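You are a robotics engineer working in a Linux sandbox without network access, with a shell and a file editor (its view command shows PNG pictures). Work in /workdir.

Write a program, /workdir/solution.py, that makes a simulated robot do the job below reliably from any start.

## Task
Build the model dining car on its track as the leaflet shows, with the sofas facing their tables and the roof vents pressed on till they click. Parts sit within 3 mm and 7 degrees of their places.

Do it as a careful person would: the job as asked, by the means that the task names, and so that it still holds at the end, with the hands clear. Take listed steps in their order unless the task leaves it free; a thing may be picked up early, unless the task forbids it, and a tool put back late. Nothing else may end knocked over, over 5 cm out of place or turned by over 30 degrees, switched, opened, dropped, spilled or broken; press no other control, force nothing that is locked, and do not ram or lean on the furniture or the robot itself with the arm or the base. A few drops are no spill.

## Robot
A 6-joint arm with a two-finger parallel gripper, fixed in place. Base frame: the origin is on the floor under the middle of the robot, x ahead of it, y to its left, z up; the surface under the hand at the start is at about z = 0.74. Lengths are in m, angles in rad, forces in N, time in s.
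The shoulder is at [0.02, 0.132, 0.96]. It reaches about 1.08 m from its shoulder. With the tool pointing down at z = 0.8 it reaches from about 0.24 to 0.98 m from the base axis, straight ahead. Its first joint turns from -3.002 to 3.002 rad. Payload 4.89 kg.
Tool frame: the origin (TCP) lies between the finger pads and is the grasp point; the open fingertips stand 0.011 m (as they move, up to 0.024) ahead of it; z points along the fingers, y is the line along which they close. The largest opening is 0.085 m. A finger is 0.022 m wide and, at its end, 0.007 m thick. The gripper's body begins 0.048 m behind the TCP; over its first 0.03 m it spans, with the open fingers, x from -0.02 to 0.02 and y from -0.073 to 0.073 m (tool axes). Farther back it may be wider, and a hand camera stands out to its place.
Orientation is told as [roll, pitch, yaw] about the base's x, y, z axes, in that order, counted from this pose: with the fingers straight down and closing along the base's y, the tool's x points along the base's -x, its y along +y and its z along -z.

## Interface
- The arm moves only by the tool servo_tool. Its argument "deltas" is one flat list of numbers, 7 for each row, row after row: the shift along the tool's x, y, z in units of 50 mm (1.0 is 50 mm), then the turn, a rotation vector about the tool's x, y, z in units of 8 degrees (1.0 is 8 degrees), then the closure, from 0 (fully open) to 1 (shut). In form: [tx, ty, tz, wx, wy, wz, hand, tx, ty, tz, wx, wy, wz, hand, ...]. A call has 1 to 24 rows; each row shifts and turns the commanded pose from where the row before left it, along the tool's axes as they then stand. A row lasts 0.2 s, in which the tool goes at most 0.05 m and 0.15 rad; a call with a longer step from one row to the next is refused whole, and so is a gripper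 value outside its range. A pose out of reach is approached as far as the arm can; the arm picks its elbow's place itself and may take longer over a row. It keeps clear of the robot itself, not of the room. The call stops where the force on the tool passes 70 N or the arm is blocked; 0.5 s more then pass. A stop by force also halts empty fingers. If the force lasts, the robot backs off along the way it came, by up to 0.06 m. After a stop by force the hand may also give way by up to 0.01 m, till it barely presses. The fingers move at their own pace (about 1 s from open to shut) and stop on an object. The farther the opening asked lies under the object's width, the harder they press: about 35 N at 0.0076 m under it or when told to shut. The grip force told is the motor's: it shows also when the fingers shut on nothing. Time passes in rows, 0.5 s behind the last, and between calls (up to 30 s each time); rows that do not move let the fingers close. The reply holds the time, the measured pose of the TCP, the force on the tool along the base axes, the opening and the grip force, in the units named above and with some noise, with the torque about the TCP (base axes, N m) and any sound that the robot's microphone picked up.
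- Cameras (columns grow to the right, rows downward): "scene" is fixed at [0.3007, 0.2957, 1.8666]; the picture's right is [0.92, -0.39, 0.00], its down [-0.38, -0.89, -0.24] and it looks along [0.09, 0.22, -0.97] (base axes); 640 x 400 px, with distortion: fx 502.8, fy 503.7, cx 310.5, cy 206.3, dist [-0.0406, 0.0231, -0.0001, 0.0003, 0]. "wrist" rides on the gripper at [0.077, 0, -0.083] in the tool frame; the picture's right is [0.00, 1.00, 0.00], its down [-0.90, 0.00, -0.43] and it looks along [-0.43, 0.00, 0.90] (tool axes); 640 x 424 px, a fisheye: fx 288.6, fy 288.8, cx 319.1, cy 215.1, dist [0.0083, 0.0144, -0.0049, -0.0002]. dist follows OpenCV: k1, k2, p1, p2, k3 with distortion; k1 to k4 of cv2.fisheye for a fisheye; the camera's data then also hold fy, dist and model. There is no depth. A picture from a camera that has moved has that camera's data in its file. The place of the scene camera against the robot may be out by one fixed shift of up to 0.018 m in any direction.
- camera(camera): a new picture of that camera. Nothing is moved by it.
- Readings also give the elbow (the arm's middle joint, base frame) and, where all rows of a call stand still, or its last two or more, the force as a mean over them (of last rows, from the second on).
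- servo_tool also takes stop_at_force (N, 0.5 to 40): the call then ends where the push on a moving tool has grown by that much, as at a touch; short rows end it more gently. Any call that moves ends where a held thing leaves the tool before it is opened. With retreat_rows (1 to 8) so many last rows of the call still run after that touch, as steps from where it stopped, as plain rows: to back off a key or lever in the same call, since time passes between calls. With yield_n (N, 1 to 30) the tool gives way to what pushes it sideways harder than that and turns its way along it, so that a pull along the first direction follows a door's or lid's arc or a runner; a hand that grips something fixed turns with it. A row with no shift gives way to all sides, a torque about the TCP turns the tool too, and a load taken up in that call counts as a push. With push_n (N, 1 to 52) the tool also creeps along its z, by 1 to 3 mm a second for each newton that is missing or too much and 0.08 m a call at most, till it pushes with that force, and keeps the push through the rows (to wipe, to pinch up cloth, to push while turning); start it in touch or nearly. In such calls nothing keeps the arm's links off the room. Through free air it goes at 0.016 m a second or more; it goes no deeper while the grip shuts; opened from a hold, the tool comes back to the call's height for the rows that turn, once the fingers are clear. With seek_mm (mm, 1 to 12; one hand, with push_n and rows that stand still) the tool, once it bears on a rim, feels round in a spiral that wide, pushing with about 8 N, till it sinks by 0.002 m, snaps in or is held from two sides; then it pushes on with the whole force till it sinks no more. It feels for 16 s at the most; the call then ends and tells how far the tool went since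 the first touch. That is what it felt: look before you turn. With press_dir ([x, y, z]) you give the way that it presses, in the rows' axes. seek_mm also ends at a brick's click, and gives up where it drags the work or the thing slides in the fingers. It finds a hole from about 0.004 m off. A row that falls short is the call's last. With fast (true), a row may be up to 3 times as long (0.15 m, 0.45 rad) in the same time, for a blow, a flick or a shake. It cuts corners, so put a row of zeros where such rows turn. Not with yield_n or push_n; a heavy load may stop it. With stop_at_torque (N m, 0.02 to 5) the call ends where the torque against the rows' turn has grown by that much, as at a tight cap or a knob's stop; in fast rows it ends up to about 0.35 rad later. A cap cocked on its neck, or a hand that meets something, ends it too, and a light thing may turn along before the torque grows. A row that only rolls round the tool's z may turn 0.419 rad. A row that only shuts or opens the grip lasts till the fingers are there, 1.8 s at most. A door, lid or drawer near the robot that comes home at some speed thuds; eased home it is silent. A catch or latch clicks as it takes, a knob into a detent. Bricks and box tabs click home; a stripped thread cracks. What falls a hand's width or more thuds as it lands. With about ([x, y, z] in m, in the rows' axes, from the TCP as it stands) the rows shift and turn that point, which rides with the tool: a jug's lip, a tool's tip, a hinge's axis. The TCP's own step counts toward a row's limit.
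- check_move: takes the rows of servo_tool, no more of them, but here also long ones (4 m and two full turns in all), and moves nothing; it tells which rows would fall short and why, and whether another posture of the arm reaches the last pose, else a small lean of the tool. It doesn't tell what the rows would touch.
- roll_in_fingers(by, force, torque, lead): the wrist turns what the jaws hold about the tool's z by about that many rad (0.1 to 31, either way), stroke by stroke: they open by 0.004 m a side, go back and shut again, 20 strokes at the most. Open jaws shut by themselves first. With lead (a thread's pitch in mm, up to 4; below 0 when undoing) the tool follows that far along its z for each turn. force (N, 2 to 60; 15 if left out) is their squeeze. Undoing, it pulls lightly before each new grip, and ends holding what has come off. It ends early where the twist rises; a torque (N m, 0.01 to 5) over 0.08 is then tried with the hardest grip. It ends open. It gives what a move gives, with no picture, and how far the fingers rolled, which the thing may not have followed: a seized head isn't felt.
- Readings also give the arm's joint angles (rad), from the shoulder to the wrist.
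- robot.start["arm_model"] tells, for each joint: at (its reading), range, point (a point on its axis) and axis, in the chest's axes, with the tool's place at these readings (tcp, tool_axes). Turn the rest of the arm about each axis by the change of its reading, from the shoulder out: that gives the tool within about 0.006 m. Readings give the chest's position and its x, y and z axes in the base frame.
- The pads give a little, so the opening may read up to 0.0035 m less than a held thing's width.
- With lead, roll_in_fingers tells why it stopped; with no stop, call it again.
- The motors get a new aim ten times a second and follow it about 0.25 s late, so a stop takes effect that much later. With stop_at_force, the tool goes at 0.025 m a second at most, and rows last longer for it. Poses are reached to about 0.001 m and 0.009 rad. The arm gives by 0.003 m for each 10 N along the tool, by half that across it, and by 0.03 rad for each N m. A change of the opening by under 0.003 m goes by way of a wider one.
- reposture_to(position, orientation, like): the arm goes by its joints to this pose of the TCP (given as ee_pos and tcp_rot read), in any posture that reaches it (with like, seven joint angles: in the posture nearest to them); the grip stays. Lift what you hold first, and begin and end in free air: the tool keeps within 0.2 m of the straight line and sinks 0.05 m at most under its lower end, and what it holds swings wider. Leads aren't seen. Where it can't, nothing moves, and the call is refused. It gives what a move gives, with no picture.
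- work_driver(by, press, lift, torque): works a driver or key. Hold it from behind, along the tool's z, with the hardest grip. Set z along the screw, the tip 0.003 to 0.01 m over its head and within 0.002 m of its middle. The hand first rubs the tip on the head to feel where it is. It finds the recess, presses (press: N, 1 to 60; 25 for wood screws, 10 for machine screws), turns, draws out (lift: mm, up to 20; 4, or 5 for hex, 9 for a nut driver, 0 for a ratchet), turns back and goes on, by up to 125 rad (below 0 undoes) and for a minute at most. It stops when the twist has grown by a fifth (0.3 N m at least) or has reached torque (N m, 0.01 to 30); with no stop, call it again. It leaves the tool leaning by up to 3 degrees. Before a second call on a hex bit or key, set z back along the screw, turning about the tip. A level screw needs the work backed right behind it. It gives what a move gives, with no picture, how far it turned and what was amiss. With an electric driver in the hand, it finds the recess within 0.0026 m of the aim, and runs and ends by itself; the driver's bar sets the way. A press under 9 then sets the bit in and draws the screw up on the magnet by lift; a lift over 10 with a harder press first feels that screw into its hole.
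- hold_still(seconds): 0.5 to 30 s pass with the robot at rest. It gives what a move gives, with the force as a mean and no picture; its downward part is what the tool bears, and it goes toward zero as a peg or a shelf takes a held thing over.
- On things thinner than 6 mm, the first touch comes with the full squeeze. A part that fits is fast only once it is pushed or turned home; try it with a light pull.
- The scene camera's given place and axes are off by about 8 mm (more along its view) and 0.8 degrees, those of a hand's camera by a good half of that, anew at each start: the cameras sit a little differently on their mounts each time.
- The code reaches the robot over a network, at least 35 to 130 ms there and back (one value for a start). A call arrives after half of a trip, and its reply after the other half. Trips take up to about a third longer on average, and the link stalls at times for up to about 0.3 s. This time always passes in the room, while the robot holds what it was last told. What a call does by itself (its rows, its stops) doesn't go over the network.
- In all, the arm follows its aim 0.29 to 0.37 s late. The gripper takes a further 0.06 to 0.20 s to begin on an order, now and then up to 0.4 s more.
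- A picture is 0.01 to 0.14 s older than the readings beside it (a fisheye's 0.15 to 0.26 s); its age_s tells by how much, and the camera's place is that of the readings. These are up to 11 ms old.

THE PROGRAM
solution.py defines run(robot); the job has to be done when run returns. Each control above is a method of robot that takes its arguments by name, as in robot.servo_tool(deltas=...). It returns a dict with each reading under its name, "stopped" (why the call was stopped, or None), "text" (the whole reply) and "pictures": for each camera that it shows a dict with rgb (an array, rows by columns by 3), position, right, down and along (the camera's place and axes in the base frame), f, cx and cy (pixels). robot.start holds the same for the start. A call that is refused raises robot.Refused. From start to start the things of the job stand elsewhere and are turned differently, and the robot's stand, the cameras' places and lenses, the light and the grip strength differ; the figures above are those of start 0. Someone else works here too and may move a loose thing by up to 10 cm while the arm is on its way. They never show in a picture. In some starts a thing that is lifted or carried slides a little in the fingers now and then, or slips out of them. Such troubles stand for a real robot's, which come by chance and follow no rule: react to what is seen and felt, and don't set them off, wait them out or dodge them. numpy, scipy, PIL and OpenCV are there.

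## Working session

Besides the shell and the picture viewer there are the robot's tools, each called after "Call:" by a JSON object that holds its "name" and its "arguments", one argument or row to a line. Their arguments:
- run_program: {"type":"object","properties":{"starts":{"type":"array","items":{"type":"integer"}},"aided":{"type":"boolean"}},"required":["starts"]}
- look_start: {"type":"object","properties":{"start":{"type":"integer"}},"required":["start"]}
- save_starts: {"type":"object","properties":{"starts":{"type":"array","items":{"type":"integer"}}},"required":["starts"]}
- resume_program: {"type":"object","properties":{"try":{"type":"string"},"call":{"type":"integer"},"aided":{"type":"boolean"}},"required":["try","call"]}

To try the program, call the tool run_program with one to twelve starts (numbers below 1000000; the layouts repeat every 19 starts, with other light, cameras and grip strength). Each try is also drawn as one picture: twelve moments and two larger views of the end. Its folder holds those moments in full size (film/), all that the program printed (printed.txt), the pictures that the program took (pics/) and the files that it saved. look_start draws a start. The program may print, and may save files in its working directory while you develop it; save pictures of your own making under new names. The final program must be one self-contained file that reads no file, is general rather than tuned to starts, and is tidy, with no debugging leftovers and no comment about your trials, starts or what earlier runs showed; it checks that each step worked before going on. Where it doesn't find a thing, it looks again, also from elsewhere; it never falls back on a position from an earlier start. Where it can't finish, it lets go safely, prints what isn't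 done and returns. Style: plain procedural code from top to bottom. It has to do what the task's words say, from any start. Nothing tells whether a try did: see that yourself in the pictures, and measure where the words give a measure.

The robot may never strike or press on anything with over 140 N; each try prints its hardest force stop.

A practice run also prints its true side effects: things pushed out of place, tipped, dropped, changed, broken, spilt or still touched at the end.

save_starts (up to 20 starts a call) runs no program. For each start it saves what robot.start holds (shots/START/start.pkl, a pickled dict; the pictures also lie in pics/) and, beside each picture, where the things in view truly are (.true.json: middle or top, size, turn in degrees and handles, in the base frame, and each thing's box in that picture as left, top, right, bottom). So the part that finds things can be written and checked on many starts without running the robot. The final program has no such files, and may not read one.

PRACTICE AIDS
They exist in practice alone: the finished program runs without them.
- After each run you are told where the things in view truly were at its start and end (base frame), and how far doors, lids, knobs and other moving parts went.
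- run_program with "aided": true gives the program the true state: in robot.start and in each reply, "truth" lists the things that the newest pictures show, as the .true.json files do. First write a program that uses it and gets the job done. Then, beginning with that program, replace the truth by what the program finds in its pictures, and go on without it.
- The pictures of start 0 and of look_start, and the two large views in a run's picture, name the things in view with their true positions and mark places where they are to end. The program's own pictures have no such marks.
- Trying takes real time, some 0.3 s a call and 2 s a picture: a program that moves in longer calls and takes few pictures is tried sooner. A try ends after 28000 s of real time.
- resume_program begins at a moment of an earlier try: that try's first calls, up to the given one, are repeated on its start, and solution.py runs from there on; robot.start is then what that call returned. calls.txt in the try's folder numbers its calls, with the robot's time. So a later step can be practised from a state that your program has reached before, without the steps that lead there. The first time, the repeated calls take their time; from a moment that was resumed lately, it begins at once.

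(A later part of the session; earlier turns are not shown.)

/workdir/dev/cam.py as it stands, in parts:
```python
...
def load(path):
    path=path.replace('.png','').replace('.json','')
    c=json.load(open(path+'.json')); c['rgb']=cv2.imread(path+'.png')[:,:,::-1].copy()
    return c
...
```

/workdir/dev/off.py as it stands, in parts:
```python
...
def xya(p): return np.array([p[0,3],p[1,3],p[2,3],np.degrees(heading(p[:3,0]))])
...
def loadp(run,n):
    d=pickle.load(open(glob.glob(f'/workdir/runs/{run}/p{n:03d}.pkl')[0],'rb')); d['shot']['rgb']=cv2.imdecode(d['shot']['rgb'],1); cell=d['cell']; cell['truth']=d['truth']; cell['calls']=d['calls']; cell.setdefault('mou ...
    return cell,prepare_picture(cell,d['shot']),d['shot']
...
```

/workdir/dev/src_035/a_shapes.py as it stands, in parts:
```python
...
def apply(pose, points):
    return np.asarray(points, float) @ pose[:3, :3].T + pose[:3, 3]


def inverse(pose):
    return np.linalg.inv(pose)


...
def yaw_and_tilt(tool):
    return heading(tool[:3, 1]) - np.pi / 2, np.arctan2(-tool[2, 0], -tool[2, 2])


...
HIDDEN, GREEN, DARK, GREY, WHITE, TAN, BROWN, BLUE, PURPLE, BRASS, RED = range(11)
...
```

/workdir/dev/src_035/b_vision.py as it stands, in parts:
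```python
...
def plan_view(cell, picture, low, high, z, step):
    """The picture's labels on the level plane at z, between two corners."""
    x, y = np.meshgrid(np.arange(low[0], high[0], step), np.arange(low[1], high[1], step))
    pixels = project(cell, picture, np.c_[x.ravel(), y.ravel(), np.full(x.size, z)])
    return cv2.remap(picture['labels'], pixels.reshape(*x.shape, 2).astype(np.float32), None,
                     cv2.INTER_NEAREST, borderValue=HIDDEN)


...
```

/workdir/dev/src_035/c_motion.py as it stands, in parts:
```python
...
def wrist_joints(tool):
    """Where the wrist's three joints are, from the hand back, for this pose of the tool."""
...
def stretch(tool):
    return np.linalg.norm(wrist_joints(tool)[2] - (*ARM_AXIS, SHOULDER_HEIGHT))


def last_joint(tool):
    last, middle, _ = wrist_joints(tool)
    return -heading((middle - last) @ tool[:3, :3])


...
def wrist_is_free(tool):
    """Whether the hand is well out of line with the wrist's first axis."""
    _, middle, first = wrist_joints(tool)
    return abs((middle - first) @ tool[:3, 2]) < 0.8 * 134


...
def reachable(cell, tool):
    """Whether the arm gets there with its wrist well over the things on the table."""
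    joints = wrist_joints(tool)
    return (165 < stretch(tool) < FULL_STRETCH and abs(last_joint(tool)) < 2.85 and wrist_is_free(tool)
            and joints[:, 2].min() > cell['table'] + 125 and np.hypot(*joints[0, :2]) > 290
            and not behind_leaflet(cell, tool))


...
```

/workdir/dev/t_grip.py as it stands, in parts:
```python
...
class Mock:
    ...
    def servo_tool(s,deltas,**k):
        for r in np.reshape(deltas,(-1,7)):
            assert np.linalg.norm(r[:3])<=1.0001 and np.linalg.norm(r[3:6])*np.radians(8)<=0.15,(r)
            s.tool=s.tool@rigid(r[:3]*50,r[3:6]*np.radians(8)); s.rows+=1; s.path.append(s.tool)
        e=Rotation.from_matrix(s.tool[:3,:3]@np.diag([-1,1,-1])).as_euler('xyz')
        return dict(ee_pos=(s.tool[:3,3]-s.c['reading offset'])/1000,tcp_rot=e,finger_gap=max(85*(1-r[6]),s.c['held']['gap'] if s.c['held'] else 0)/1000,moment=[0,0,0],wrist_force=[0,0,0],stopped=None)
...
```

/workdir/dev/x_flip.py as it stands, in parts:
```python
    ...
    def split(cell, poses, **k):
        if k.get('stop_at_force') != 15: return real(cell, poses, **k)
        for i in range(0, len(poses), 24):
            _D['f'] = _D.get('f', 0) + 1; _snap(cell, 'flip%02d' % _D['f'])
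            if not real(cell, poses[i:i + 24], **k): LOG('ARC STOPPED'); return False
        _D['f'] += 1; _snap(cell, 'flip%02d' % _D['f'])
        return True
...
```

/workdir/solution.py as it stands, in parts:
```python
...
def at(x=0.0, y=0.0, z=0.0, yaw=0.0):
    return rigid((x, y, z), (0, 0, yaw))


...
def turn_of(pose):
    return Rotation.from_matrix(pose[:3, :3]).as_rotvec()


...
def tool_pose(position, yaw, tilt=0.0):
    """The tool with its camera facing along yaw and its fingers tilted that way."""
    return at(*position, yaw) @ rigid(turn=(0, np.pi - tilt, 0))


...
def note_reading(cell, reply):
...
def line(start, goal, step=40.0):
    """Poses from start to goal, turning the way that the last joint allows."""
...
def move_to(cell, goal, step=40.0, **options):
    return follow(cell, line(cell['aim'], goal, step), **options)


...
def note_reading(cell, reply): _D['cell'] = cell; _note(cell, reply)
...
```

View /tmp/a.png

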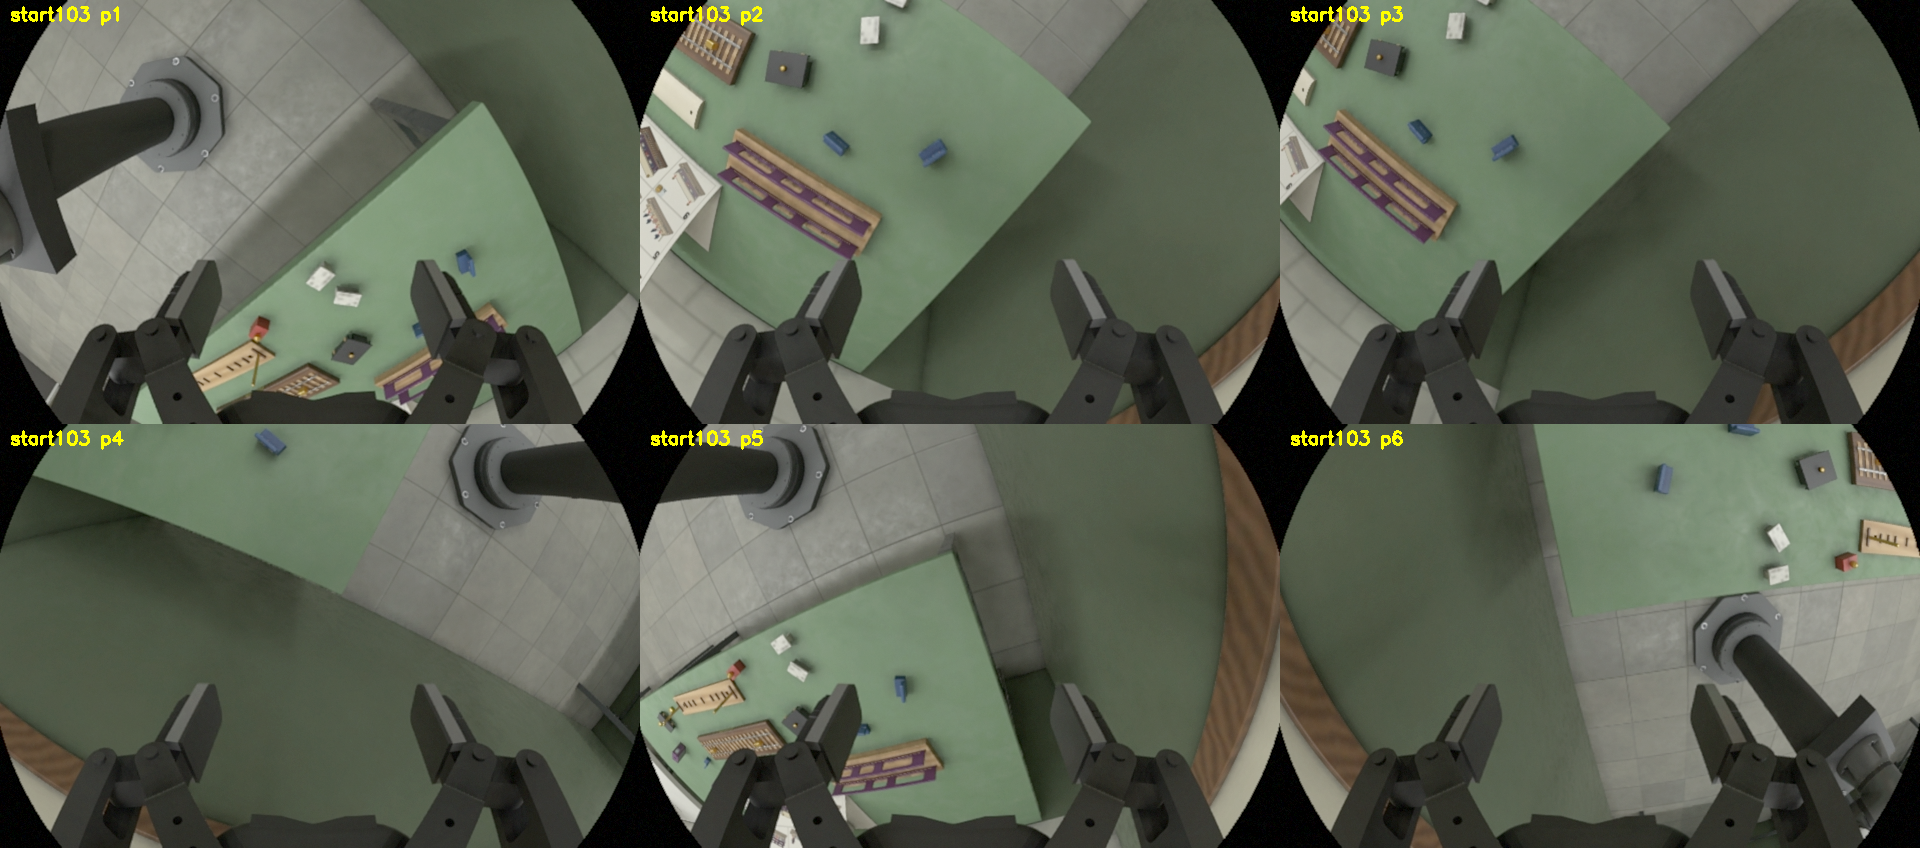

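```bash
cd /workdir; cat dev/src/b_vision.py
```

```text
# ---------------------------------------------------------------- pictures

# Colour, then log(red / green), log(blue / green) and log(brightness), all against the table's.
PALETTE = np.array([
    (GREEN, 0.0, 0.0, 0.0), (GREEN, 0.03, 0.0, -0.7),
    (DARK, 0.23, 0.29, -0.5), (DARK, 0.2, 0.22, -1.0), (DARK, 0.1, 0.06, -1.6),
    (GREY, 0.23, 0.24, 0.05), (WHITE, 0.25, 0.19, 0.6),
    (TAN, 0.45, -0.05, 0.25), (TAN, 0.46, -0.13, -0.15),
    (BROWN, 0.48, 0.07, -0.45), (BROWN, 0.4, 0.16, -0.15), (BROWN, 0.45, -0.25, -1.1),
    (BLUE, -0.05, 0.63, -0.4), (BLUE, -0.24, 0.55, -1.0), (BLUE, 0.03, 0.5, 0.0),
    (PURPLE, 0.72, 0.78, -0.7), (PURPLE, 0.45, 0.54, 0.0), (PURPLE, 0.56, 0.57, -1.3),
    (BRASS, 0.45, -0.5, 0.2), (BRASS, 0.42, -0.85, -0.6),
    (RED, 1.25, 0.1, -0.6), (RED, 0.85, 0.12, -0.1)])


def colour_labels(cell, image):
    logs = np.log(cv2.GaussianBlur(image, (0, 0), 0.7) + 4)
    tones = np.dstack([logs[..., 0] - logs[..., 1], logs[..., 2] - logs[..., 1], logs.mean(2)])
    greenish = (tones[..., 0] < -0.08) & (tones[..., 1] < -0.2) & (image[..., 1] > 55)
    if greenish.mean() > 0.03:
        cell['table tone'] = np.median(tones[greenish], axis=0)
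    tones = (tones - cell['table tone']) * (1, 1, 0.3)
    samples = PALETTE[:, 1:] * (1, 1, 0.3)
    nearest = ((samples ** 2).sum(1) - 2 * tones @ samples.T).argmin(2)
    return PALETTE[nearest, 0].astype(np.uint8)


def given_pose(shot):
    pose = at(*np.array(shot['position']) * 1000)
    pose[:3, :3] = Rotation.from_matrix(np.array([shot['right'], shot['down'], shot['along']]).T).as_matrix()
    return pose


def prepare_picture(cell, shot):
    """A hand camera's picture with its colour labels; what the hand covers is HIDDEN."""
    image, given = shot['rgb'].astype(np.float32), given_pose(shot)
    picture = dict(image=image, given=given, tool=given @ inverse(cell['mount']), hand=hand_solids(cell['gap'])[:7],
                   focal=np.array([shot['f'], shot['fy']]), centre=np.array([shot['cx'], shot['cy']]),
                   dist=shot['dist'], labels=colour_labels(cell, image))
    rows, columns = np.indices(image.shape[:2])
    hidden = (np.hypot(columns - shot['cx'], rows - shot['cy']) > 1.08 * shot['f']).astype(np.uint8)
    for part in picture['hand']:
        outline = np.linspace(part['ends'][:, 0], part['ends'][:, 1], 6).reshape(-1, 3)
        pixels = project(cell, picture, apply(picture['tool'], outline))
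        cv2.fillConvexPoly(hidden, cv2.convexHull(pixels.astype(np.int32)), 1)
    picture['labels'][cv2.dilate(hidden, np.ones((5, 5))) > 0] = HIDDEN
    return picture


def camera_pose(cell, picture):
    return picture['given'] @ cell['camera fix']


def fisheye(picture, points):
    off_axis = np.hypot(points[:, 0], points[:, 1]) + 1e-9
    angle = np.arctan2(off_axis, points[:, 2])
    bent = angle * np.polyval([*picture['dist'][3::-1], 1], np.minimum(angle, 1.5) ** 2)
    return points[:, :2] * (bent / off_axis)[:, None] * picture['focal'] + picture['centre']


def project(cell, picture, points):
    return fisheye(picture, apply(inverse(camera_pose(cell, picture)), points))


def plan_view(cell, picture, low, high, z, step):
    """The picture's labels on the level plane at z, between two corners."""
    x, y = np.meshgrid(np.arange(low[0], high[0], step), np.arange(low[1], high[1], step))
    pixels = project(cell, picture, np.c_[x.ravel(), y.ravel(), np.full(x.size, z)])
    return cv2.remap(picture['labels'], pixels.reshape(*x.shape, 2).astype(np.float32), None,
                     cv2.INTER_NEAREST, borderValue=HIDDEN)


# ---------------------------------------------------------------- finding things by their outlines

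def match_outline(cell, picture, kind, poses, reach):
    """Slide each pose level by up to reach till its outline covers the part's colours best.

    Returns (overlap, share of table around it, pose) for each pose, the best first.
    """
    model = SHAPES[kind]
    eye = camera_pose(cell, picture)[:3, 3]
    z = apply(poses[0], model['corners'])[:, 2].min() + 10
    step = 0.5 + model['radius'] / 80
    outlines = []
    for pose in poses:
        rays = [apply(pose, part['corners']) - eye for part in model['outline']]
        outlines.append([eye[:2] + ray[:, :2] * (z - eye[2]) / np.minimum(ray[:, 2:], -30) for ray in rays])
    extent = np.vstack([points for outline in outlines for points in outline])
    low, high = extent.min(0) - 9 * step, extent.max(0) + 9 * step
    if (high - low).max() > 700 * step:
        return []
    labels = plan_view(cell, picture, low - reach, high + reach, z, step)
    own, table, seen = (layer.astype(np.float32) for layer in
                        (np.isin(labels, model['colours']), labels == GREEN, labels != HIDDEN))
    matches = []
    for pose, outline in zip(poses, outlines):
        inside = np.zeros(((high - low) / step).astype(int)[::-1], np.float32)
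        for points in outline:
            cv2.fillConvexPoly(inside, cv2.convexHull(((points - low) / step * 8).astype(np.int32)), 1, shift=3)
        ring = cv2.dilate(inside, np.ones((15, 15))) - inside
        covered, area, spill = (cv2.matchTemplate(layer, mask, cv2.TM_CCORR)
                                for layer, mask in ((own, inside), (seen, inside), (own, ring)))
        overlap = covered / (area + spill + 0.25 * (inside.sum() - area) + 1)
        row, column = np.unravel_index(overlap.argmax(), overlap.shape)
        around = np.s_[row:row + ring.shape[0], column:column + ring.shape[1]]
        on_table = (table[around] * ring).sum() / ((seen[around] * ring).sum() + 1)
        matches.append((overlap[row, column], on_table, at(column * step - reach, row * step - reach) @ pose))
    return sorted(matches, key=lambda match: -match[0])


def colour_blobs(cell, picture, kind):
    """Where on the table the picture shows about enough of the part's main colour."""
    model = SHAPES[kind]
    eye = camera_pose(cell, picture)[:3, 3]
    span = 1.7 * (eye[2] - cell['table'])
    step = span / 300
    labels = plan_view(cell, picture, eye - span, eye + span, cell['table'] + min(model['height'] / 2, 25), step)
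    mask = np.isin(labels, model['main']).astype(np.uint8)
    join = int(model['radius'] / 12 / step) * 2 + 1
    mask = cv2.morphologyEx(cv2.morphologyEx(mask, cv2.MORPH_CLOSE, np.ones((join, join))),
                            cv2.MORPH_OPEN, np.ones((join + 2, join + 2)))
    _, blobs, stats, centres = cv2.connectedComponentsWithStats(mask)
    footprint = np.prod(np.ptp(model['corners'][:, :2], axis=0)) / step ** 2
    rim = cv2.dilate(blobs.astype(np.uint16), np.ones((9, 9))) * (mask == 0)
    beside_table = (np.bincount(rim[labels == GREEN], minlength=len(stats))
                    > 0.2 * np.bincount(rim[labels != HIDDEN], minlength=len(stats)))
    sized = (stats[:, 4] > 0.25 * footprint) & (stats[:, 4] < 5 * footprint)
    return eye[:2] - span + centres[1:][(sized & beside_table)[1:]] * step


# ---------------------------------------------------------------- measuring things by their edges

def visible_edges(solids, eye):
    """Points about 2.5 pixels apart on the edges that show from eye, their directions and weights.

    The edges of the grey steel rails are left out: their glints would mislead.
    """
    ends, normals = (np.vstack([part[key] for part in solids if part['colour'] != GREY])
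                     for key in ('ends', 'normals'))
    facing = np.einsum('ekj,ej->ek', normals, eye - ends[:, 0]) > 0
    sharp = (normals[:, 0] * normals[:, 1]).sum(1) < 0.5
    ends = ends[(facing[:, 0] != facing[:, 1]) | (facing.all(1) & sharp)]
    lengths = np.linalg.norm(ends[:, 1] - ends[:, 0], axis=1)
    counts = (115 * lengths / np.linalg.norm(ends.mean(1) - eye, axis=1) + 0.7).astype(int)
    edge = np.repeat(np.arange(len(ends)), counts)
    share = (np.arange(len(edge)) - (np.cumsum(counts) - counts)[edge] + 0.5) / counts[edge]
    points = ends[edge, 0] + share[:, None] * (ends[edge, 1] - ends[edge, 0])
    along = (ends[edge, 1] - ends[edge, 0]) / lengths[edge, None]
    aside = np.cross(points - eye, along) * 0.0003
    (depth_a, colour_a, normal_a), (depth_b, colour_b, normal_b) = (
        cast(solids, eye, points - eye + aside * s) for s in BOTH)
    depth_a, depth_b = np.minimum(depth_a, 9), np.minimum(depth_b, 9)
    plain = (colour_a == colour_b) & ((normal_a * normal_b).sum(1) > 0.6) & (abs(depth_a - depth_b) < 0.02)
    shows = (np.maximum(depth_a, depth_b) > 0.995) & ~plain
    return points[shows], along[shows], np.where(colour_a == colour_b, 0.5, 1.0)[shows]


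def unobstructed(cell, picture, thing, points):
    """Which points the hand and the other things leave in view."""
    eye = camera_pose(cell, picture)[:3, 3]
    clear = np.ones(len(points), bool)
    others = [(SHAPES[other['kind']]['solids'], other['pose']) for other in cell['things'] if other is not thing]
    for solids, pose in [(picture['hand'], picture['tool']), *others]:
        origin = apply(inverse(pose), eye)
        rays = apply(inverse(pose), points) - origin
        corners = np.vstack([part['corners'] for part in solids])
        with np.errstate(divide='ignore', invalid='ignore'):
            slabs = np.sort([(corners.min(0) - origin) / rays, (corners.max(0) - origin) / rays], axis=0)
        close = clear & (slabs[0].max(1) < np.minimum(slabs[1].min(1), 1))
        if close.any():
            clear[close] = cast(solids, origin, rays[close])[0] > 0.995
    return clear


def find_edges(cell, picture, thing, pose, reach):
    """For points on the thing's edges, the edge that the picture shows within reach pixels."""
    eye = camera_pose(cell, picture)[:3, 3]
    points, along, weights = visible_edges(SHAPES[thing['kind']]['solids'], apply(inverse(pose), eye))
    pixels = project(cell, picture, apply(pose, points))
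    use = ((pixels > 5) & (pixels < np.array(picture['labels'].shape[::-1]) - 6)).all(1)
    use &= np.linalg.norm((pixels - picture['centre']) / picture['focal'], axis=1) < 1.02
    use[use] = unobstructed(cell, picture, thing, apply(pose, points[use]))
    if use.sum() < 8:
        return None
    points, pixels, weights = points[use], pixels[use], weights[use]
    tangents = project(cell, picture, apply(pose, points + 0.05 * along[use])) - pixels
    tangents /= np.linalg.norm(tangents, axis=1, keepdims=True)
    normals = tangents[:, ::-1] * (-1, 1)
    offsets = np.arange(-reach - 1.5, reach + 1.6, 0.5)
    lines = pixels[:, None] + offsets[:, None] * normals[:, None]
    profile = sum(cv2.remap(picture['image'], (lines + s * tangents[:, None]).astype(np.float32), None,
                            cv2.INTER_CUBIC) for s in (-1, 0, 1)) / 3
    slope = np.linalg.norm(profile[:, 3:] - profile[:, :-3], axis=2)
    offsets = offsets[1:-4] + 0.75
    before, here, after = slope[:, :-2], slope[:, 1:-1], slope[:, 2:]
    merit = ((here > before) & (here >= after)) * np.sqrt(here) * np.exp(-0.5 * (offsets / reach) ** 2)
    best = np.arange(len(points)), merit.argmax(1)
    found = offsets[best[1]] + 0.25 * (before - after)[best] / np.minimum((before + after - 2 * here)[best], -1e-3)
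    strength = np.clip((here[best] - 4) / 20, 0, 1) * (merit[best] > 0)
    return dict(picture=picture, points=points, normals=normals, weights=weights * strength,
                targets=pixels + np.clip(found, -2 * reach, 2 * reach)[:, None] * normals)


def edge_errors(cell, edges, pose, frame):
    """Pixel errors, and how they change as the thing moves in frame and as the camera fix does."""
    picture = edges['picture']
    camera = camera_pose(cell, picture)
    seen = apply(inverse(camera) @ pose, edges['points'])
    errors, *nudged = (((fisheye(picture, seen + nudge) - edges['targets']) * edges['normals']).sum(1)
                       for nudge in np.vstack([np.zeros(3), 0.01 * np.eye(3)]))
    gradient = (np.array(nudged) - errors).T / 0.01
    framed = gradient @ camera[:3, :3].T @ frame[:3, :3]
    levers = apply(inverse(frame) @ pose, edges['points'])
    return errors, np.hstack([framed, np.cross(levers, framed), -gradient, -np.cross(seen, gradient)])


def adjust_pose(cell, edge_sets, pose, frame, spread, moved, scale):
    """Move the pose, and with twelve spreads the camera fix too, onto the edges found."""
    stiffness = 1 / (np.array(spread) + 1e-7) ** 2
    strength = np.concatenate([edges['weights'] for edges in edge_sets])
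    for _ in range(2):
        errors, slopes = map(np.concatenate, zip(*(edge_errors(cell, edges, pose, frame) for edges in edge_sets)))
        slopes, change = slopes[:, :len(spread)], np.zeros(len(spread))
        for widen in (4, 2, 1, 1, 1):
            weighted = slopes.T * strength / (1 + ((errors + slopes @ change) / (scale * widen)) ** 2)
            change = -np.linalg.solve(weighted @ slopes + np.diag(stiffness), weighted @ errors + stiffness * moved)
        pose = frame @ rigid(change[:3], change[3:6]) @ inverse(frame) @ pose
        if len(spread) > 6:
            cell['camera fix'] = cell['camera fix'] @ rigid(change[6:9], change[9:])
        moved = moved + change
    on_edge = np.minimum(4 * strength, 1) * (abs(errors + slopes @ change) < 0.7)
    return pose, moved, on_edge.mean()


def fit_edges(cell, pictures, thing, spread, reaches=(3, 2, 1.5), frame=None):
    """The thing's pose that fits its edges best, and the share of its edges that then show.

    spread tells how far it may shift and turn along the axes of frame; these are the
    base's axes at the thing's own origin unless given.
    """
    pose, moved, quality = thing['pose'], np.zeros(len(spread)), 0.0
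    frame = at(*pose[:3, 3]) if frame is None else frame
    for reach in reaches:
        edge_sets = [edges for picture in pictures if (edges := find_edges(cell, picture, thing, pose, reach))]
        if not edge_sets:
            return thing['pose'], 0.0
        pose, moved, quality = adjust_pose(cell, edge_sets, pose, frame, spread, moved, max(0.3, reach / 5))
    return pose, quality
```

```bash
cd /workdir; cat > /tmp/ft.py <<'E'
exec(open('/workdir/dev/off.py').read())
import re,os
tracks={}
for f in sorted(glob.glob('/workdir/runs/03*/s00.pkl')): tracks[int(f.split('start')[1].split('/')[0])%19]=pickle.load(open(f,'rb'))['cell']['track']['pose']
runs={int(f.split('start')[1].split('/')[0]):f.split('/')[-2] for f in sorted(glob.glob('/workdir/runs/0[23]*/p001.pkl'))}
for s,run in sorted(runs.items()):
    out=[]
    for n in (1,2) if s!=103 else range(1,8):
        try: c,p,_=loadp(run,n)
        except Exception as e: continue
        low=c['tool'][:2,3]-700; V=plan_view(c,p,low,low+1400,740,4)
        def m(mask):
            a=np.argwhere(mask)
            return (len(a),*apply(inverse(tracks[s%19]),(*low+4*np.median(a,axis=0)[::-1],0))[:2].round().astype(int).tolist()) if len(a) else (0,0,0)
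        out.append('g %5d %4d %4d'%m(V==GREEN)+' | c %4d %4d %4d'%m(np.isin(V,[BLUE,PURPLE,RED,TAN]))+' | bp %4d %4d %4d'%m(np.isin(V,[BLUE,PURPLE])))
    print(s,' || '.join(out),flush=True)
E
OMP_NUM_THREADS=1 python /tmp/ft.py > /tmp/ft.txt; wc -l /tmp/ft.txt; awk 'NR%3==0' /tmp/ft.txt | cut -c1-150; grep ^103 /tmp/ft.txt | sed 's/||/\n/g'
```

```text
79 /tmp/ft.txt
4 g 14400   85  -30 | c 3656  -99  -16 | bp  883 -223  159 || g 29707   79   34 | c 4091 -144   -3 | bp 1304 -257  127
7 g 16339 -167  107 | c 4163 -130   -3 | bp 1221 -320  130 || g 33426 -445  125 | c 2610 -247   92 | bp 1042  -37  246
11 g 22695 -563  113 | c 1983 -249   93 | bp  615 -272  132 || g 39302 -631   42 | c 1539 -317  113 | bp  633 -311  113
18 g 18058 -180   72 | c 3781  -89   -7 | bp 1194 -265  140 || g 33290 -446   30 | c 2444 -251  117 | bp  899 -268  140
21 g 24072 -163  169 | c 3830 -135   -6 | bp 1140 -274  132 || g 29829 -459  181 | c 2079 -298  110 | bp  532 -326   93
28 g 13843  -67   -1 | c 3869 -121   -4 | bp 1070 -305  135 || g 32648 -147  -23 | c 3539 -104  -14 | bp 1333 -212  139
33 g 18433 -498  111 | c 2041 -284   83 | bp  713 -385  122 || g 38900 -644   58 | c 1650 -352  111 | bp  592 -355  109
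37 g 13865  279   -7 | c 2639   13  -41 | bp  254  401  -89 || g 23179  299  111 | c 3538  -18  -36 | bp  813  239   86
41 g 32363 -485  -74 | c 4306  -77   10 | bp 1538 -177  142 || g 37473 -612  -84 | c 2238 -248  140 | bp  839 -296  168
44 g 18308  324   52 | c 1776   81  -50 | bp  497  358   29 || g 22464  337  129 | c 2092  337   33 | bp 1000 1138    8
47 g 18240 -279  108 | c 3618 -231   77 | bp  938 -330  131 || g 31208 -635   94 | c 2059 -287  131 | bp  505 -318  123
50 g 18086 -428   -3 | c 2665  -94  -66 | bp  554 -372  161 || g 36152 -576  -40 | c 2635 -234   76 | bp  795 -282  107
53 g 12757   83  -44 | c 3332  -39  -52 | bp  831  233  -63 || g 29155   89   65 | c 4339 -148   -3 | bp 1468 -329  133
56 g 17992  359   55 | c 2195   56  -44 | bp  401  345    1 || g 22237  360  150 | c 1982  244   56 | bp  768 1158    2
59 g 15756  309    2 | c 2393   46  -57 | bp  513  346   -6 || g 20848  302   74 | c 2638  316   15 | bp  959 1117   18
62 g 14800 -245   95 | c 4487 -160   22 | bp 1215 -350  154 || g 34622 -549   52 | c 2328 -266  104 | bp  797 -288  109
70 g 21654 -503   53 | c 2997  -87  -58 | bp  662 -362  103 || g 34407 -713  -67 | c 2322 -289  103 | bp  810 -314  129
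73 g 25210 -560 -117 | c 2906    4  -69 | bp  341  232 -117 || g 40261 -712  -73 | c 1706 -292  127 | bp  679 -280  143
76 g 12294  268  -11 | c 2528   64  -56 | bp  502  302  -39 || g 22169  300  114 | c 3293   82  -59 | bp  962  427  -59
79 g 20730  185  -88 | c 3407  -39  -24 | bp  926  289   56 || g 24601  156    9 | c 4218 -100   13 | bp 1248 -236  137
82 g 16539  162   43 | c 2382    0  -50 | bp  691  230    4 || g 27125  170   88 | c 3754 -106  -21 | bp 1032 -201   74
85 g 20330 -455   74 | c 1897 -257   18 | bp  656 -379  111 || g 35095 -693   32 | c 1782 -311  131 | bp  648 -314  134
96 g 28852 -536 -171 | c 2959  -52  -43 | bp  791  320  -19 || g 39933 -688 -111 | c 1861 -317  130 | bp  868 -333  154
99 g 17216 -403   29 | c 3021 -157  -48 | bp  669 -389  150 || g 35763 -640    0 | c 2165 -281  105 | bp  737 -298  134
102 g 21481 -227  106 | c 3878 -113  -29 | bp 1115 -314  103 || g 34545 -518   97 | c 2152 -272   89 | bp  694 -284   84
105 g 25960 -561  114 | c 2354 -262   97 | bp  650 -349   89 || g 39103 -669   61 | c 1443 -355  126 | bp  504 -355  132
103 g 19242 -596   18 | c  518 -138 -129 | bp   94 -502  -35 
 g 40711 -694  -31 | c 1889 -340  136 | bp  786 -348  144 
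 g 40711 -727  -80 | c 1797 -353  135 | bp  856 -342  152 
 g 32589 -805  -79 | c   46 -502  -36 | bp   46 -502  -36 
 g 26696 -716  -38 | c 3162 -122 -100 | bp  440 -388  143 
 g 29254 -851 -170 | c  509 -122 -131 | bp   79 -402   30 
 g 21120 -683  103 | c 1673 -968   84 | bp  127 -403   27
```

```bash
cd /workdir; cat > /tmp/d2.py <<'E'
exec(open('/workdir/dev/off.py').read())
c=pickle.load(open('/workdir/runs/036_start105/t22.pkl','rb'))['cell']; t=c['tool']
print(xya(t),np.degrees(yaw_and_tilt(t)),wrist_joints(t),stretch(t),last_joint(t),wrist_is_free(t),reachable(c,t),c['force'])
for n in range(109,114):
    try: c,p,_=loadp('036_start105',n)
    except Exception: break
    t=c['tool']; print(n,xya(t),np.degrees(yaw_and_tilt(t)),wrist_joints(t).round().tolist(),stretch(t),last_joint(t))
E
python /tmp/d2.py; grep -h "did not get" runs/03[1-6]*/log.txt | cut -c1-190 | uniq -f 15 | head -30
```

```text
[ 77.   356.32 991.9  158.11] [-21.9    8.31] [[  44.74  369.81 1231.36]
 [  12.41  275.18 1232.33]
 [ 139.21  231.86 1232.33]] 366.33212358711455 1.6244336906439991 True True [-0.6 -0.3  0.2]
109 [172.3  428.22 817.9  134.79] [-45.21   0.  ] [[173.0, 429.0, 1060.0], [119.0, 344.0, 1060.0], [233.0, 273.0, 1060.0]] 338.0340078530658 1.7952948043633687
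110 [494.2  303.52 908.4  135.31] [-44.69   0.11] [[495.0, 305.0, 1150.0], [401.0, 270.0, 1151.0], [448.0, 144.0, 1151.0]] 455.55461034943283 1.1362240261826377
111 [300.4  496.22 907.8  -45.07] [-225.07   -0.  ] [[300.0, 496.0, 1150.0], [236.0, 419.0, 1149.0], [338.0, 333.0, 1149.0]] 473.4541965411819 -1.4806662599157845
112 [ 173.4   428.32 1044.4  -111.99] [68.01 -0.17] [[173.0, 429.0, 1286.0], [120.0, 345.0, 1287.0], [233.0, 273.0, 1287.0]] 459.4926166044508 -0.18083023457686065
113 [ 78.7  376.62 991.5  116.52] [-63.48   8.42] [[63.0, 408.0, 1231.0], [30.0, 315.0, 1241.0], [156.0, 270.0, 1241.0]] 401.20816300874685 2.3428196516000592
[254 617s] MISHAP sofa the arm did not get to where it had to go (next t12) tool [ 717.31  296.71  812.3  -105.11] line ['set_down', 'g', 'set_down', 'travel']
[255 620s] MISHAP sofa the arm did not get to where it had to go (next t13) tool [ 719.31  296.51  812.7  -105.11] line ['set_down', 'g', 'set_down', 'travel']
[256 623s] MISHAP sofa the arm did not get to where it had to go (next t14) tool [ 716.51  296.71  811.2  -104.89] line ['set_down', 'g', 'set_down', 'travel']
[257 626s] MISHAP sofa the arm did not get to where it had to go (next t15) tool [ 718.61  295.81  811.8  -105.11] line ['set_down', 'g', 'set_down', 'travel']
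[258 629s] MISHAP sofa the arm did not get to where it had to go (next t16) tool [ 715.21  297.41  810.9  -104.6 ] line ['set_down', 'g', 'set_down', 'travel']
[259 632s] MISHAP sofa the arm did not get to where it had to go (next t17) tool [ 717.41  296.51  811.1  -105.11] line ['set_down', 'g', 'set_down', 'travel']
[260 635s] MISHAP sofa the arm did not get to where it had to go (next t18) tool [ 715.51  297.01  810.4  -104.71] line ['set_down', 'g', 'set_down', 'travel']
[261 638s] MISHAP sofa the arm did not get to where it had to go (next t19) tool [ 718.01  295.91  810.3  -105.06] line ['set_down', 'g', 'set_down', 'travel']
[262 641s] MISHAP sofa the arm did not get to where it had to go (next t20) tool [ 715.01  297.11  809.5  -104.89] line ['set_down', 'g', 'set_down', 'travel']
[263 643s] MISHAP sofa the arm did not get to where it had to go (next t21) tool [ 718.01  296.01  810.1  -105.  ] line ['set_down', 'g', 'set_down', 'travel']
[264 646s] MISHAP sofa the arm did not get to where it had to go (next t22) tool [ 716.61  298.81  809.4  -104.89] line ['set_down', 'g', 'set_down', 'travel']
[265 649s] MISHAP sofa the arm did not get to where it had to go (next t23) tool [ 718.41  297.71  809.8  -105.  ] line ['set_down', 'g', 'set_down', 'travel']
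[266 652s] MISHAP sofa the arm did not get to where it had to go (next t24) tool [ 715.31  297.71  808.5  -104.71] line ['set_down', 'g', 'set_down', 'travel']
[267 655s] MISHAP sofa the arm did not get to where it had to go (next t25) tool [ 717.51  296.61  808.4  -104.89] line ['set_down', 'g', 'set_down', 'travel']
[302 903s] MISHAP table the arm did not get to where it had to go (next t10) tool [ 838.47  360.85 1001.4    63.98] line ['g', 'find_part', 'g', 'locate', 'look_from', 'travel']
[329 981s] MISHAP table the arm did not get to where it had to go (next t11) tool [ 646.37  236.55  849.   -176.16] line ['g', 'g', 'pick_up', 'travel']
[330 983s] MISHAP table the arm did not get to where it had to go (next t12) tool [ 631.87  227.55  845.   -160.69] line ['g', 'find_part', 'look_at', 'look_from', 'travel']
[331 985s] MISHAP table the arm did not get to where it had to go (next t13) tool [ 624.57  228.75  842.2  -160.81] line ['g', 'find_part', 'look_at', 'look_from', 'travel']
[452 1411s] MISHAP table the arm did not get to where it had to go (next t15) tool [583.27 122.85 905.7   45.81] line ['g', 'find_part', 'g', 'locate', 'look_from', 'travel']
[453 1417s] MISHAP table the arm did not get to where it had to go (next t16) tool [ 466.27   97.65 1042.1  -167.39] line ['g', 'find_part', 'search_table', 'overview', 'look_from', 'travel'
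[213 555s] MISHAP table the arm did not get to where it had to go (next t10) tool [212.42 710.95 819.9  -74.98] line ['set_down', 'g', 'set_down', 'travel']
[481 1175s] FLIP MISHAP the arm did not get to where it had to go
[487 1197s] MISHAP roof the arm did not get to where it had to go (next t21) tool [552.08 586.07 983.1  164.47] line ['set_down', 'g', 'set_down', 'travel']
[493 1220s] MISHAP roof the arm did not get to where it had to go (next t22) tool [574.68 562.37 983.6  160.58] line ['set_down', 'g', 'set_down', 'travel']
[499 1242s] MISHAP roof the arm did not get to where it had to go (next t23) tool [601.18 536.77 983.7  158.51] line ['set_down', 'g', 'set_down', 'travel']
[505 1265s] MISHAP roof the arm did not get to where it had to go (next t24) tool [628.18 509.87 983.1  156.51] line ['set_down', 'g', 'set_down', 'travel']
[514 1288s] MISHAP roof the arm did not get to where it had to go (next t26) tool [ 594.38  337.37  884.   -128.09] line ['measure_ends', 'look_from', 'travel']
[571 1467s] MISHAP roof the arm did not get to where it had to go (next t28) tool [ 663.58  473.87 1014.7   135.6 ] line ['set_down', 'g', 'set_down', 'travel']
[572 1469s] MISHAP roof the arm did not get to where it had to go (next t29) tool [ 663.68  473.77 1014.4   135.6 ] line ['set_down', 'g', 'set_down', 'travel']
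[573 1471s] MISHAP roof the arm did not get to where it had to go (next t30) tool [ 663.68  473.77 1014.4   135.6 ] line ['set_down', 'g', 'set_down', 'travel']
```

```bash
cd /workdir; ls shots | head -3; python - <<'E'
import pickle,glob
d=pickle.load(open(sorted(glob.glob('/workdir/shots/*/start.pkl'))[0],'rb'))
m=d['arm_model']
print(m)
E
grep -n "^51[5-9]\|^52[0-3]\|^53[01]" runs/036_start105/calls.txt
```

```text
0
1
10
{'at': [0.29409, -0.14888, 0.0, 1.95145, 1.80275, 1.5708, 0.29409], 'range': [[-2.96706, 2.96706], [-1.65806, 1.95477], [0.0, 0.0], [0.03491, 2.86234], [-1.15192, 4.76475], [-2.96706, 2.96706], [-3.05433, 3.05433]], 'point': [[0.06, 0.0, 0.0], [0.02, 0.1321, 0.0], [0.02, 0.1321, 0.0], [-0.0024, -0.0116, 0.4203], [0.3628, 0.099, 0.3302], [0.3259, 0.2206, 0.3302], [0.4217, 0.2496, 0.2303]], 'axis': [[0.0, 0.0, 1.0], [-0.2899, 0.9571, 0.0], [0.0, 0.0, 0.0], [-0.2899, 0.9571, 0.0], [0.2899, -0.9571, 0.0], [-0.9571, -0.2899, -0.0001], [0.0001, 0.0, -1.0]], 'slides': [False, False, False, False, False, False, False], 'tcp': [0.4217, 0.2496, 0.0882], 'tool_axes': [[-1.0, 0.0, -0.0001], [0.0, 1.0, 0.0], [0.0001, 0.0, -1.0]]}
515:515 1122.9 s camera
516:516 1126.5 s servo_tool
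517:517 1126.5 s camera
518:518 1132.3 s servo_tool
519:519 1132.4 s camera
520:520 1134.9 s servo_tool
521:521 1136.1 s servo_tool
522:522 1137.4 s servo_tool
523:523 1138.6 s servo_tool
530:530 1146.9 s servo_tool
531:531 1147.9 s servo_tool
```

View /workdir/runs/036_start105/film.png

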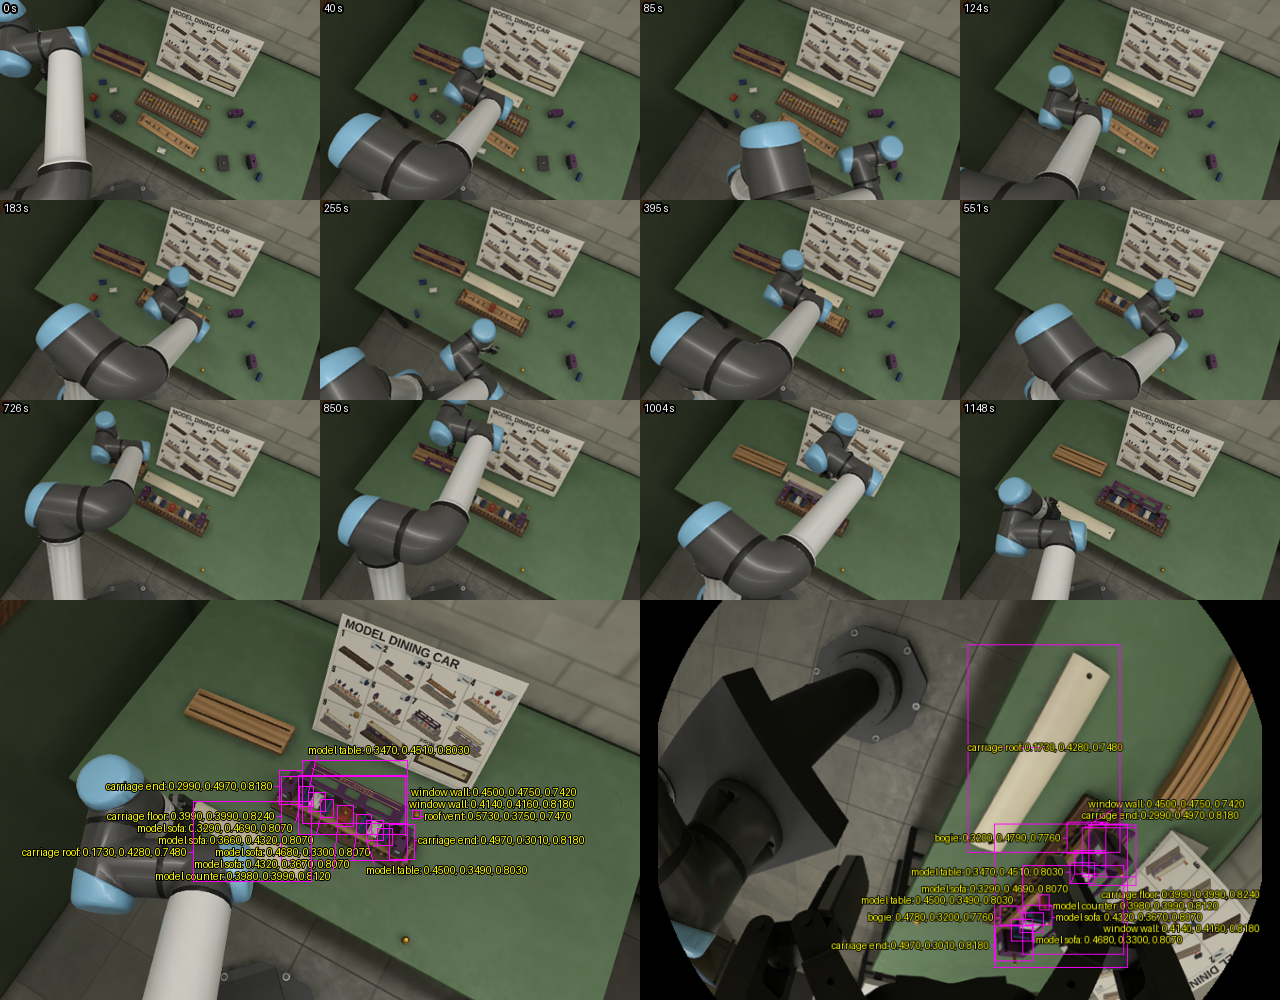

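```bash
cd /workdir; cat dev/src/[a-y]*.py > solution.py; cat >> solution.py <<'E'


def run(robot):
    cell = {'robot': robot, 'things': [], 'held': None, 'lost': {}, 'failed poses': [], 'closure': 0.0, 'sounds': '',
            'table': 740.0, 'camera fix': np.eye(4), 'reading offset': np.zeros(3)}
    note_reading(cell, robot.start)
    F = open('log.txt', 'w')
    def check(poses):
        steps = [inverse(a) @ b for a, b in zip([cell['aim'], *poses], poses)]
        rows = [[*s[:3, 3] / 50, *turn_of(s) / np.radians(8), 0] for s in steps]
        return robot.check_move(deltas=np.ravel(rows).tolist())['text']
    r = np.radians
    move_to(cell, tool_pose((173, 428, 1044), r(68)))
    print(move_to(cell, tool_pose((78.7, 376.6, 991.5), r(-63.5), r(8.4))), file=F)
    for goal in (tool_pose((70, 335, 992), r(20), r(8.4)), tool_pose((494, 303, 992), r(-45)), tool_pose((300, 496, 992), r(135))):
        poses = line(cell['aim'], goal, 32)[:24]
        print('CHECK', check(poses), file=F)
        steps = [inverse(a) @ b for a, b in zip([cell['aim'], *poses], poses)]
        q = robot.servo_tool(deltas=np.ravel([[*s[:3, 3] / 50, *turn_of(s) / np.radians(8), 0] for s in steps]).tolist())
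        note_reading(cell, q); print('MOVE', q['text'], file=F)
    print(move_to(cell, at(20, 100, 50) @ cell['aim']), move_to(cell, tool_pose((350, 350, 1100), r(33))), file=F)
    for h in (-40, -20, 0, 20, 40, 60, 80, 100):
        for z in (780, 900, 1000, 1050):
            for turn in (-1.6, 0, 1.6, 2.7):
                poses = [tool_pose((d * np.cos(r(h)), d * np.sin(r(h)), z), r(h) - 0.2 + turn) for d in range(480, 249, -10)]
                poses[0] = tool_pose(poses[0][:3, 3], r(h) - 0.2)
                print('MAP', h, z, turn, check(poses)[:330].replace('\n', ' '), file=F, flush=True)
    raise RuntimeError('probe only')
E
```

```text
(no output)
```

Call:
{"name": "run_program", "arguments": {
  "starts": [105],
  "aided": true
}}

```text
start 105: the program crashed; ended at 33 s after 138 calls; force stops 0; side effects: none; picture: runs/037_start105/film.png
truly, at the start (base frame, m): bogie middle [0.152, 0.445, 0.755], turned -53.0 degrees; bogie middle [0.539, 0.109, 0.755], turned -107.0 degrees; carriage floor middle [0.346, 0.302, 0.781], turned -50.0 degrees; model sofa middle [0.12, 0.644, 0.754], turned 82.0 degrees; model sofa middle [0.057, 0.492, 0.754], turned 4.0 degrees; model sofa middle [0.668, 0.01, 0.754], turned 133.0 degrees; model sofa middle [0.735, 0.238, 0.754], turned -65.0 degrees; model table middle [0.16, 0.585, 0.75], turned 77.0 degrees; model table middle [0.298, 0.238, 0.75], turned 51.0 degrees; model counter middle [0.061, 0.576, 0.759], turned 130.0 degrees; carriage end middle [0.655, 0.078, 0.765], turned 168.0 degrees; carriage end middle [0.678, 0.304, 0.765], turned 78.0 degrees; window wall middle [0.212, 0.722, 0.771], turned -41.0 degrees; window wall middle [0.245, 0.759, 0.771], turned -41.0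 degrees; carriage roof middle [0.441, 0.513, 0.748], turned -46.0 degrees; roof vent middle [0.573, 0.375, 0.747], turned -151.0 degrees
truly, at the end (base frame, m): bogie middle [0.152, 0.445, 0.755], turned -53.0 degrees; bogie middle [0.539, 0.109, 0.755], turned -107.0 degrees; carriage floor middle [0.346, 0.302, 0.781], turned -50.0 degrees; model sofa middle [0.12, 0.644, 0.754], turned 82.0 degrees; model sofa middle [0.057, 0.492, 0.754], turned 4.0 degrees; model sofa middle [0.668, 0.01, 0.754], turned 133.0 degrees; model sofa middle [0.735, 0.238, 0.754], turned -65.0 degrees; model table middle [0.16, 0.585, 0.75], turned 77.0 degrees; model table middle [0.298, 0.238, 0.75], turned 51.0 degrees; model counter middle [0.061, 0.576, 0.759], turned 130.0 degrees; carriage end middle [0.655, 0.078, 0.765], turned 168.0 degrees; carriage end middle [0.678, 0.304, 0.765], turned 78.0 degrees; window wall middle [0.212, 0.722, 0.771], turned -41.0 degrees; window wall middle [0.245, 0.759, 0.771], turned -41.0 degrees; carriage roof middle [0.441, 0.513, 0.748], turned -46.0 degrees; roof vent middle [0.573, 0.375, 0.747], turned -151.0 degrees
Traceback (most recent call last):
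  File "solution.py", line 1862, in run
    raise RuntimeError('probe only')
RuntimeError: probe only
```

```bash
cd /workdir; grep -v ^MAP runs/037_start105/log.txt | cut -c1-700; grep ^MAP runs/037_start105/log.txt | sed -n '1p;40p;100p;108p'
```

```text
True
CHECK would fall short: row 8, 9, 10, 11, 12, 13 (row 8: the arm would meet the robot's body; short by 0.003 m and 0.105 rad; no clear posture reaches the last pose from here; it does with the tool turned by [-0.244, -0.087, -0.035] rad about the base axes)
MOVE clock: 11.2
ee_pos: [0.0749, 0.3559, 0.9909]
tcp_rot: [0.002, -0.147, -0.368]
wrist_force: [0.1, -0.2, -0.3]
moment: [-0.02, -0.01, -0.02]
finger_gap: 0.0852
grasp_force: 0.1
joint angles: [1.248, -0.297, 0.0, 2.22, 1.918, 1.717, 1.616]
elbow: [0.0148, -0.1172, 1.3661]
out of reach, approached as far as the arm can: row 8 (row 8: the arm would meet the robot's body; short by 0.003 m and 0.105 rad)
joints allow a turn about the tool's z of: [1.396, -4.538]
chest position: [0.0, -0.0, 0.96]
chest axes: [[1.0, 0.0, 0.0], [0.0, 1.0, 0.0], [0.0, 0.0, 1.0]]
CHECK would fall short: row 1, 2, 3, 4, 5, 6, 7, 8, 9, 10, 11, 12, 13 (row 1: the arm would meet the robot's body; short by 0.028 m and 0.035 rad; another posture of the arm reaches the last pose)
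MOVE clock: 12.2
ee_pos: [0.0768, 0.3553, 0.9908]
tcp_rot: [0.002, -0.147, -0.368]
wrist_force: [0.2, -0.5, 0.3]
moment: [0.03, 0.0, -0.04]
finger_gap: 0.0852
grasp_force: 0.1
joint angles: [1.243, -0.298, 0.0, 2.222, 1.918, 1.717, 1.611]
elbow: [0.0102, -0.115, 1.3637]
out of reach, approached as far as the arm can: row 1 (row 1: the arm would meet the robot's body; short by 0.027 m and 0.035 rad)
joints allow a turn about the tool's z of: [1.396, -4.538]
chest position: [0.0, -0.0, 0.96]
chest axes: [[1.0, 0.0, 0.0], [0.0, 1.0, 0.0], [0.0, 0.0, 1.0]]
CHECK every row is in reach
MOVE clock: 17.8
ee_pos: [0.3003, 0.4956, 0.9922]
tcp_rot: [0.0, 0.002, 2.356]
wrist_force: [0.3, -0.1, 0.6]
moment: [0.02, -0.01, -0.02]
finger_gap: 0.0852
grasp_force: 0.1
joint angles: [0.874, 0.166, 0.0, 1.784, 1.951, 1.574, -1.482]
elbow: [0.1015, 0.0572, 1.3794]
joints allow a turn about the tool's z of: [4.538, -1.571]
chest position: [0.0, -0.0, 0.96]
chest axes: [[1.0, 0.0, 0.0], [0.0, 1.0, 0.0], [0.0, 0.0, 1.0]]
True True
MAP -40 780 -1.6 would fall short: row 18, 19, 20, 21, 22, 23, 24 (row 18: the arm would meet the robot's body; short by 0.004 m and 0.0 rad; no clear posture reaches the last pose from here)
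MAP 0 900 2.7 would fall short: row 19, 20, 21, 22, 23, 24 (row 19: joint 6 at its end (1 is at the shoulder); short by 0.007 m and 0.0 rad; no clear posture reaches the last pose from here; it does with the tool turned by [-0.262, -0.035, 0.0] rad about the base axes)
MAP 80 780 2.7 would fall short: row 22, 23, 24 (row 22: the arm would meet the robot's body; short by 0.005 m and 0.0 rad; no clear posture reaches the last pose from here; it does with the tool turned by [0.192, 0.175, 0.0] rad about the base axes)
MAP 80 1000 2.7 would fall short: row 12, 13, 14, 15, 16, 17, 18, 19, 20, 21, 22, 23, 24 (row 12: the arm would meet the robot's body; short by 0.011 m and 0.0 rad; no clear posture reaches the last pose from here; it does with the tool turned by [0.175, -0.192, 0.0] rad about the base axes)
```

```bash
cd /workdir; python - <<'E'
import re,collections
T=collections.OrderedDict()
for l in open('/workdir/runs/037_start105/log.txt'):
    if not l.startswith('MAP'): continue
    _,h,z,t,rest=l.split(' ',4)
    m=re.search(r'\(row (\d+): (.{12})',rest)
    T.setdefault(h,[]).append('%d%s'%(490-10*int(m[1]),'b' if 'arm' in m[2] else 'j') if m else ' ok ')
print('first radius that falls short; z = 780 | 900 | 1000 | 1050; turn -1.6 0 1.6 2.7')
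for h,v in T.items(): print('%4s'%h,' | '.join(' '.join(v[i:i+4]) for i in range(0,16,4)))
E
```

```text
first radius that falls short; z = 780 | 900 | 1000 | 1050; turn -1.6 0 1.6 2.7
 -40 310b 310b 310b 340j |  ok   ok   ok  340j |  ok   ok   ok  340j |  ok   ok   ok  340j
 -20 320b 320b 320b 320j | 250b 250b 250b 320j |  ok   ok   ok  320j |  ok   ok   ok  320j
   0 320b 320b 320b 320b | 260b 260b 260b 300j |  ok   ok   ok  300j |  ok   ok   ok  300j
  20 320b 320b 320b 320b | 260b 260b 250b 260j |  ok   ok   ok  260j |  ok   ok   ok  260j
  40 300b 310b 310b 310b |  ok  250b  ok   ok  |  ok   ok   ok   ok  |  ok   ok   ok   ok 
  60 290b 290b 290b 290b | 340b 340b 340b 340b | 390b 390b 390b 390b | 400b 400b 400b 400b
  80 260b 270b 270b 270b | 320b 330b 330b 330b | 370b 370b 370b 370b | 390b 380b 390b 390b
 100  ok  250b 250b 250b | 330b 330b 340b 330b | 390b 390b 390b 390b | 400b 400b 400b 400b
```

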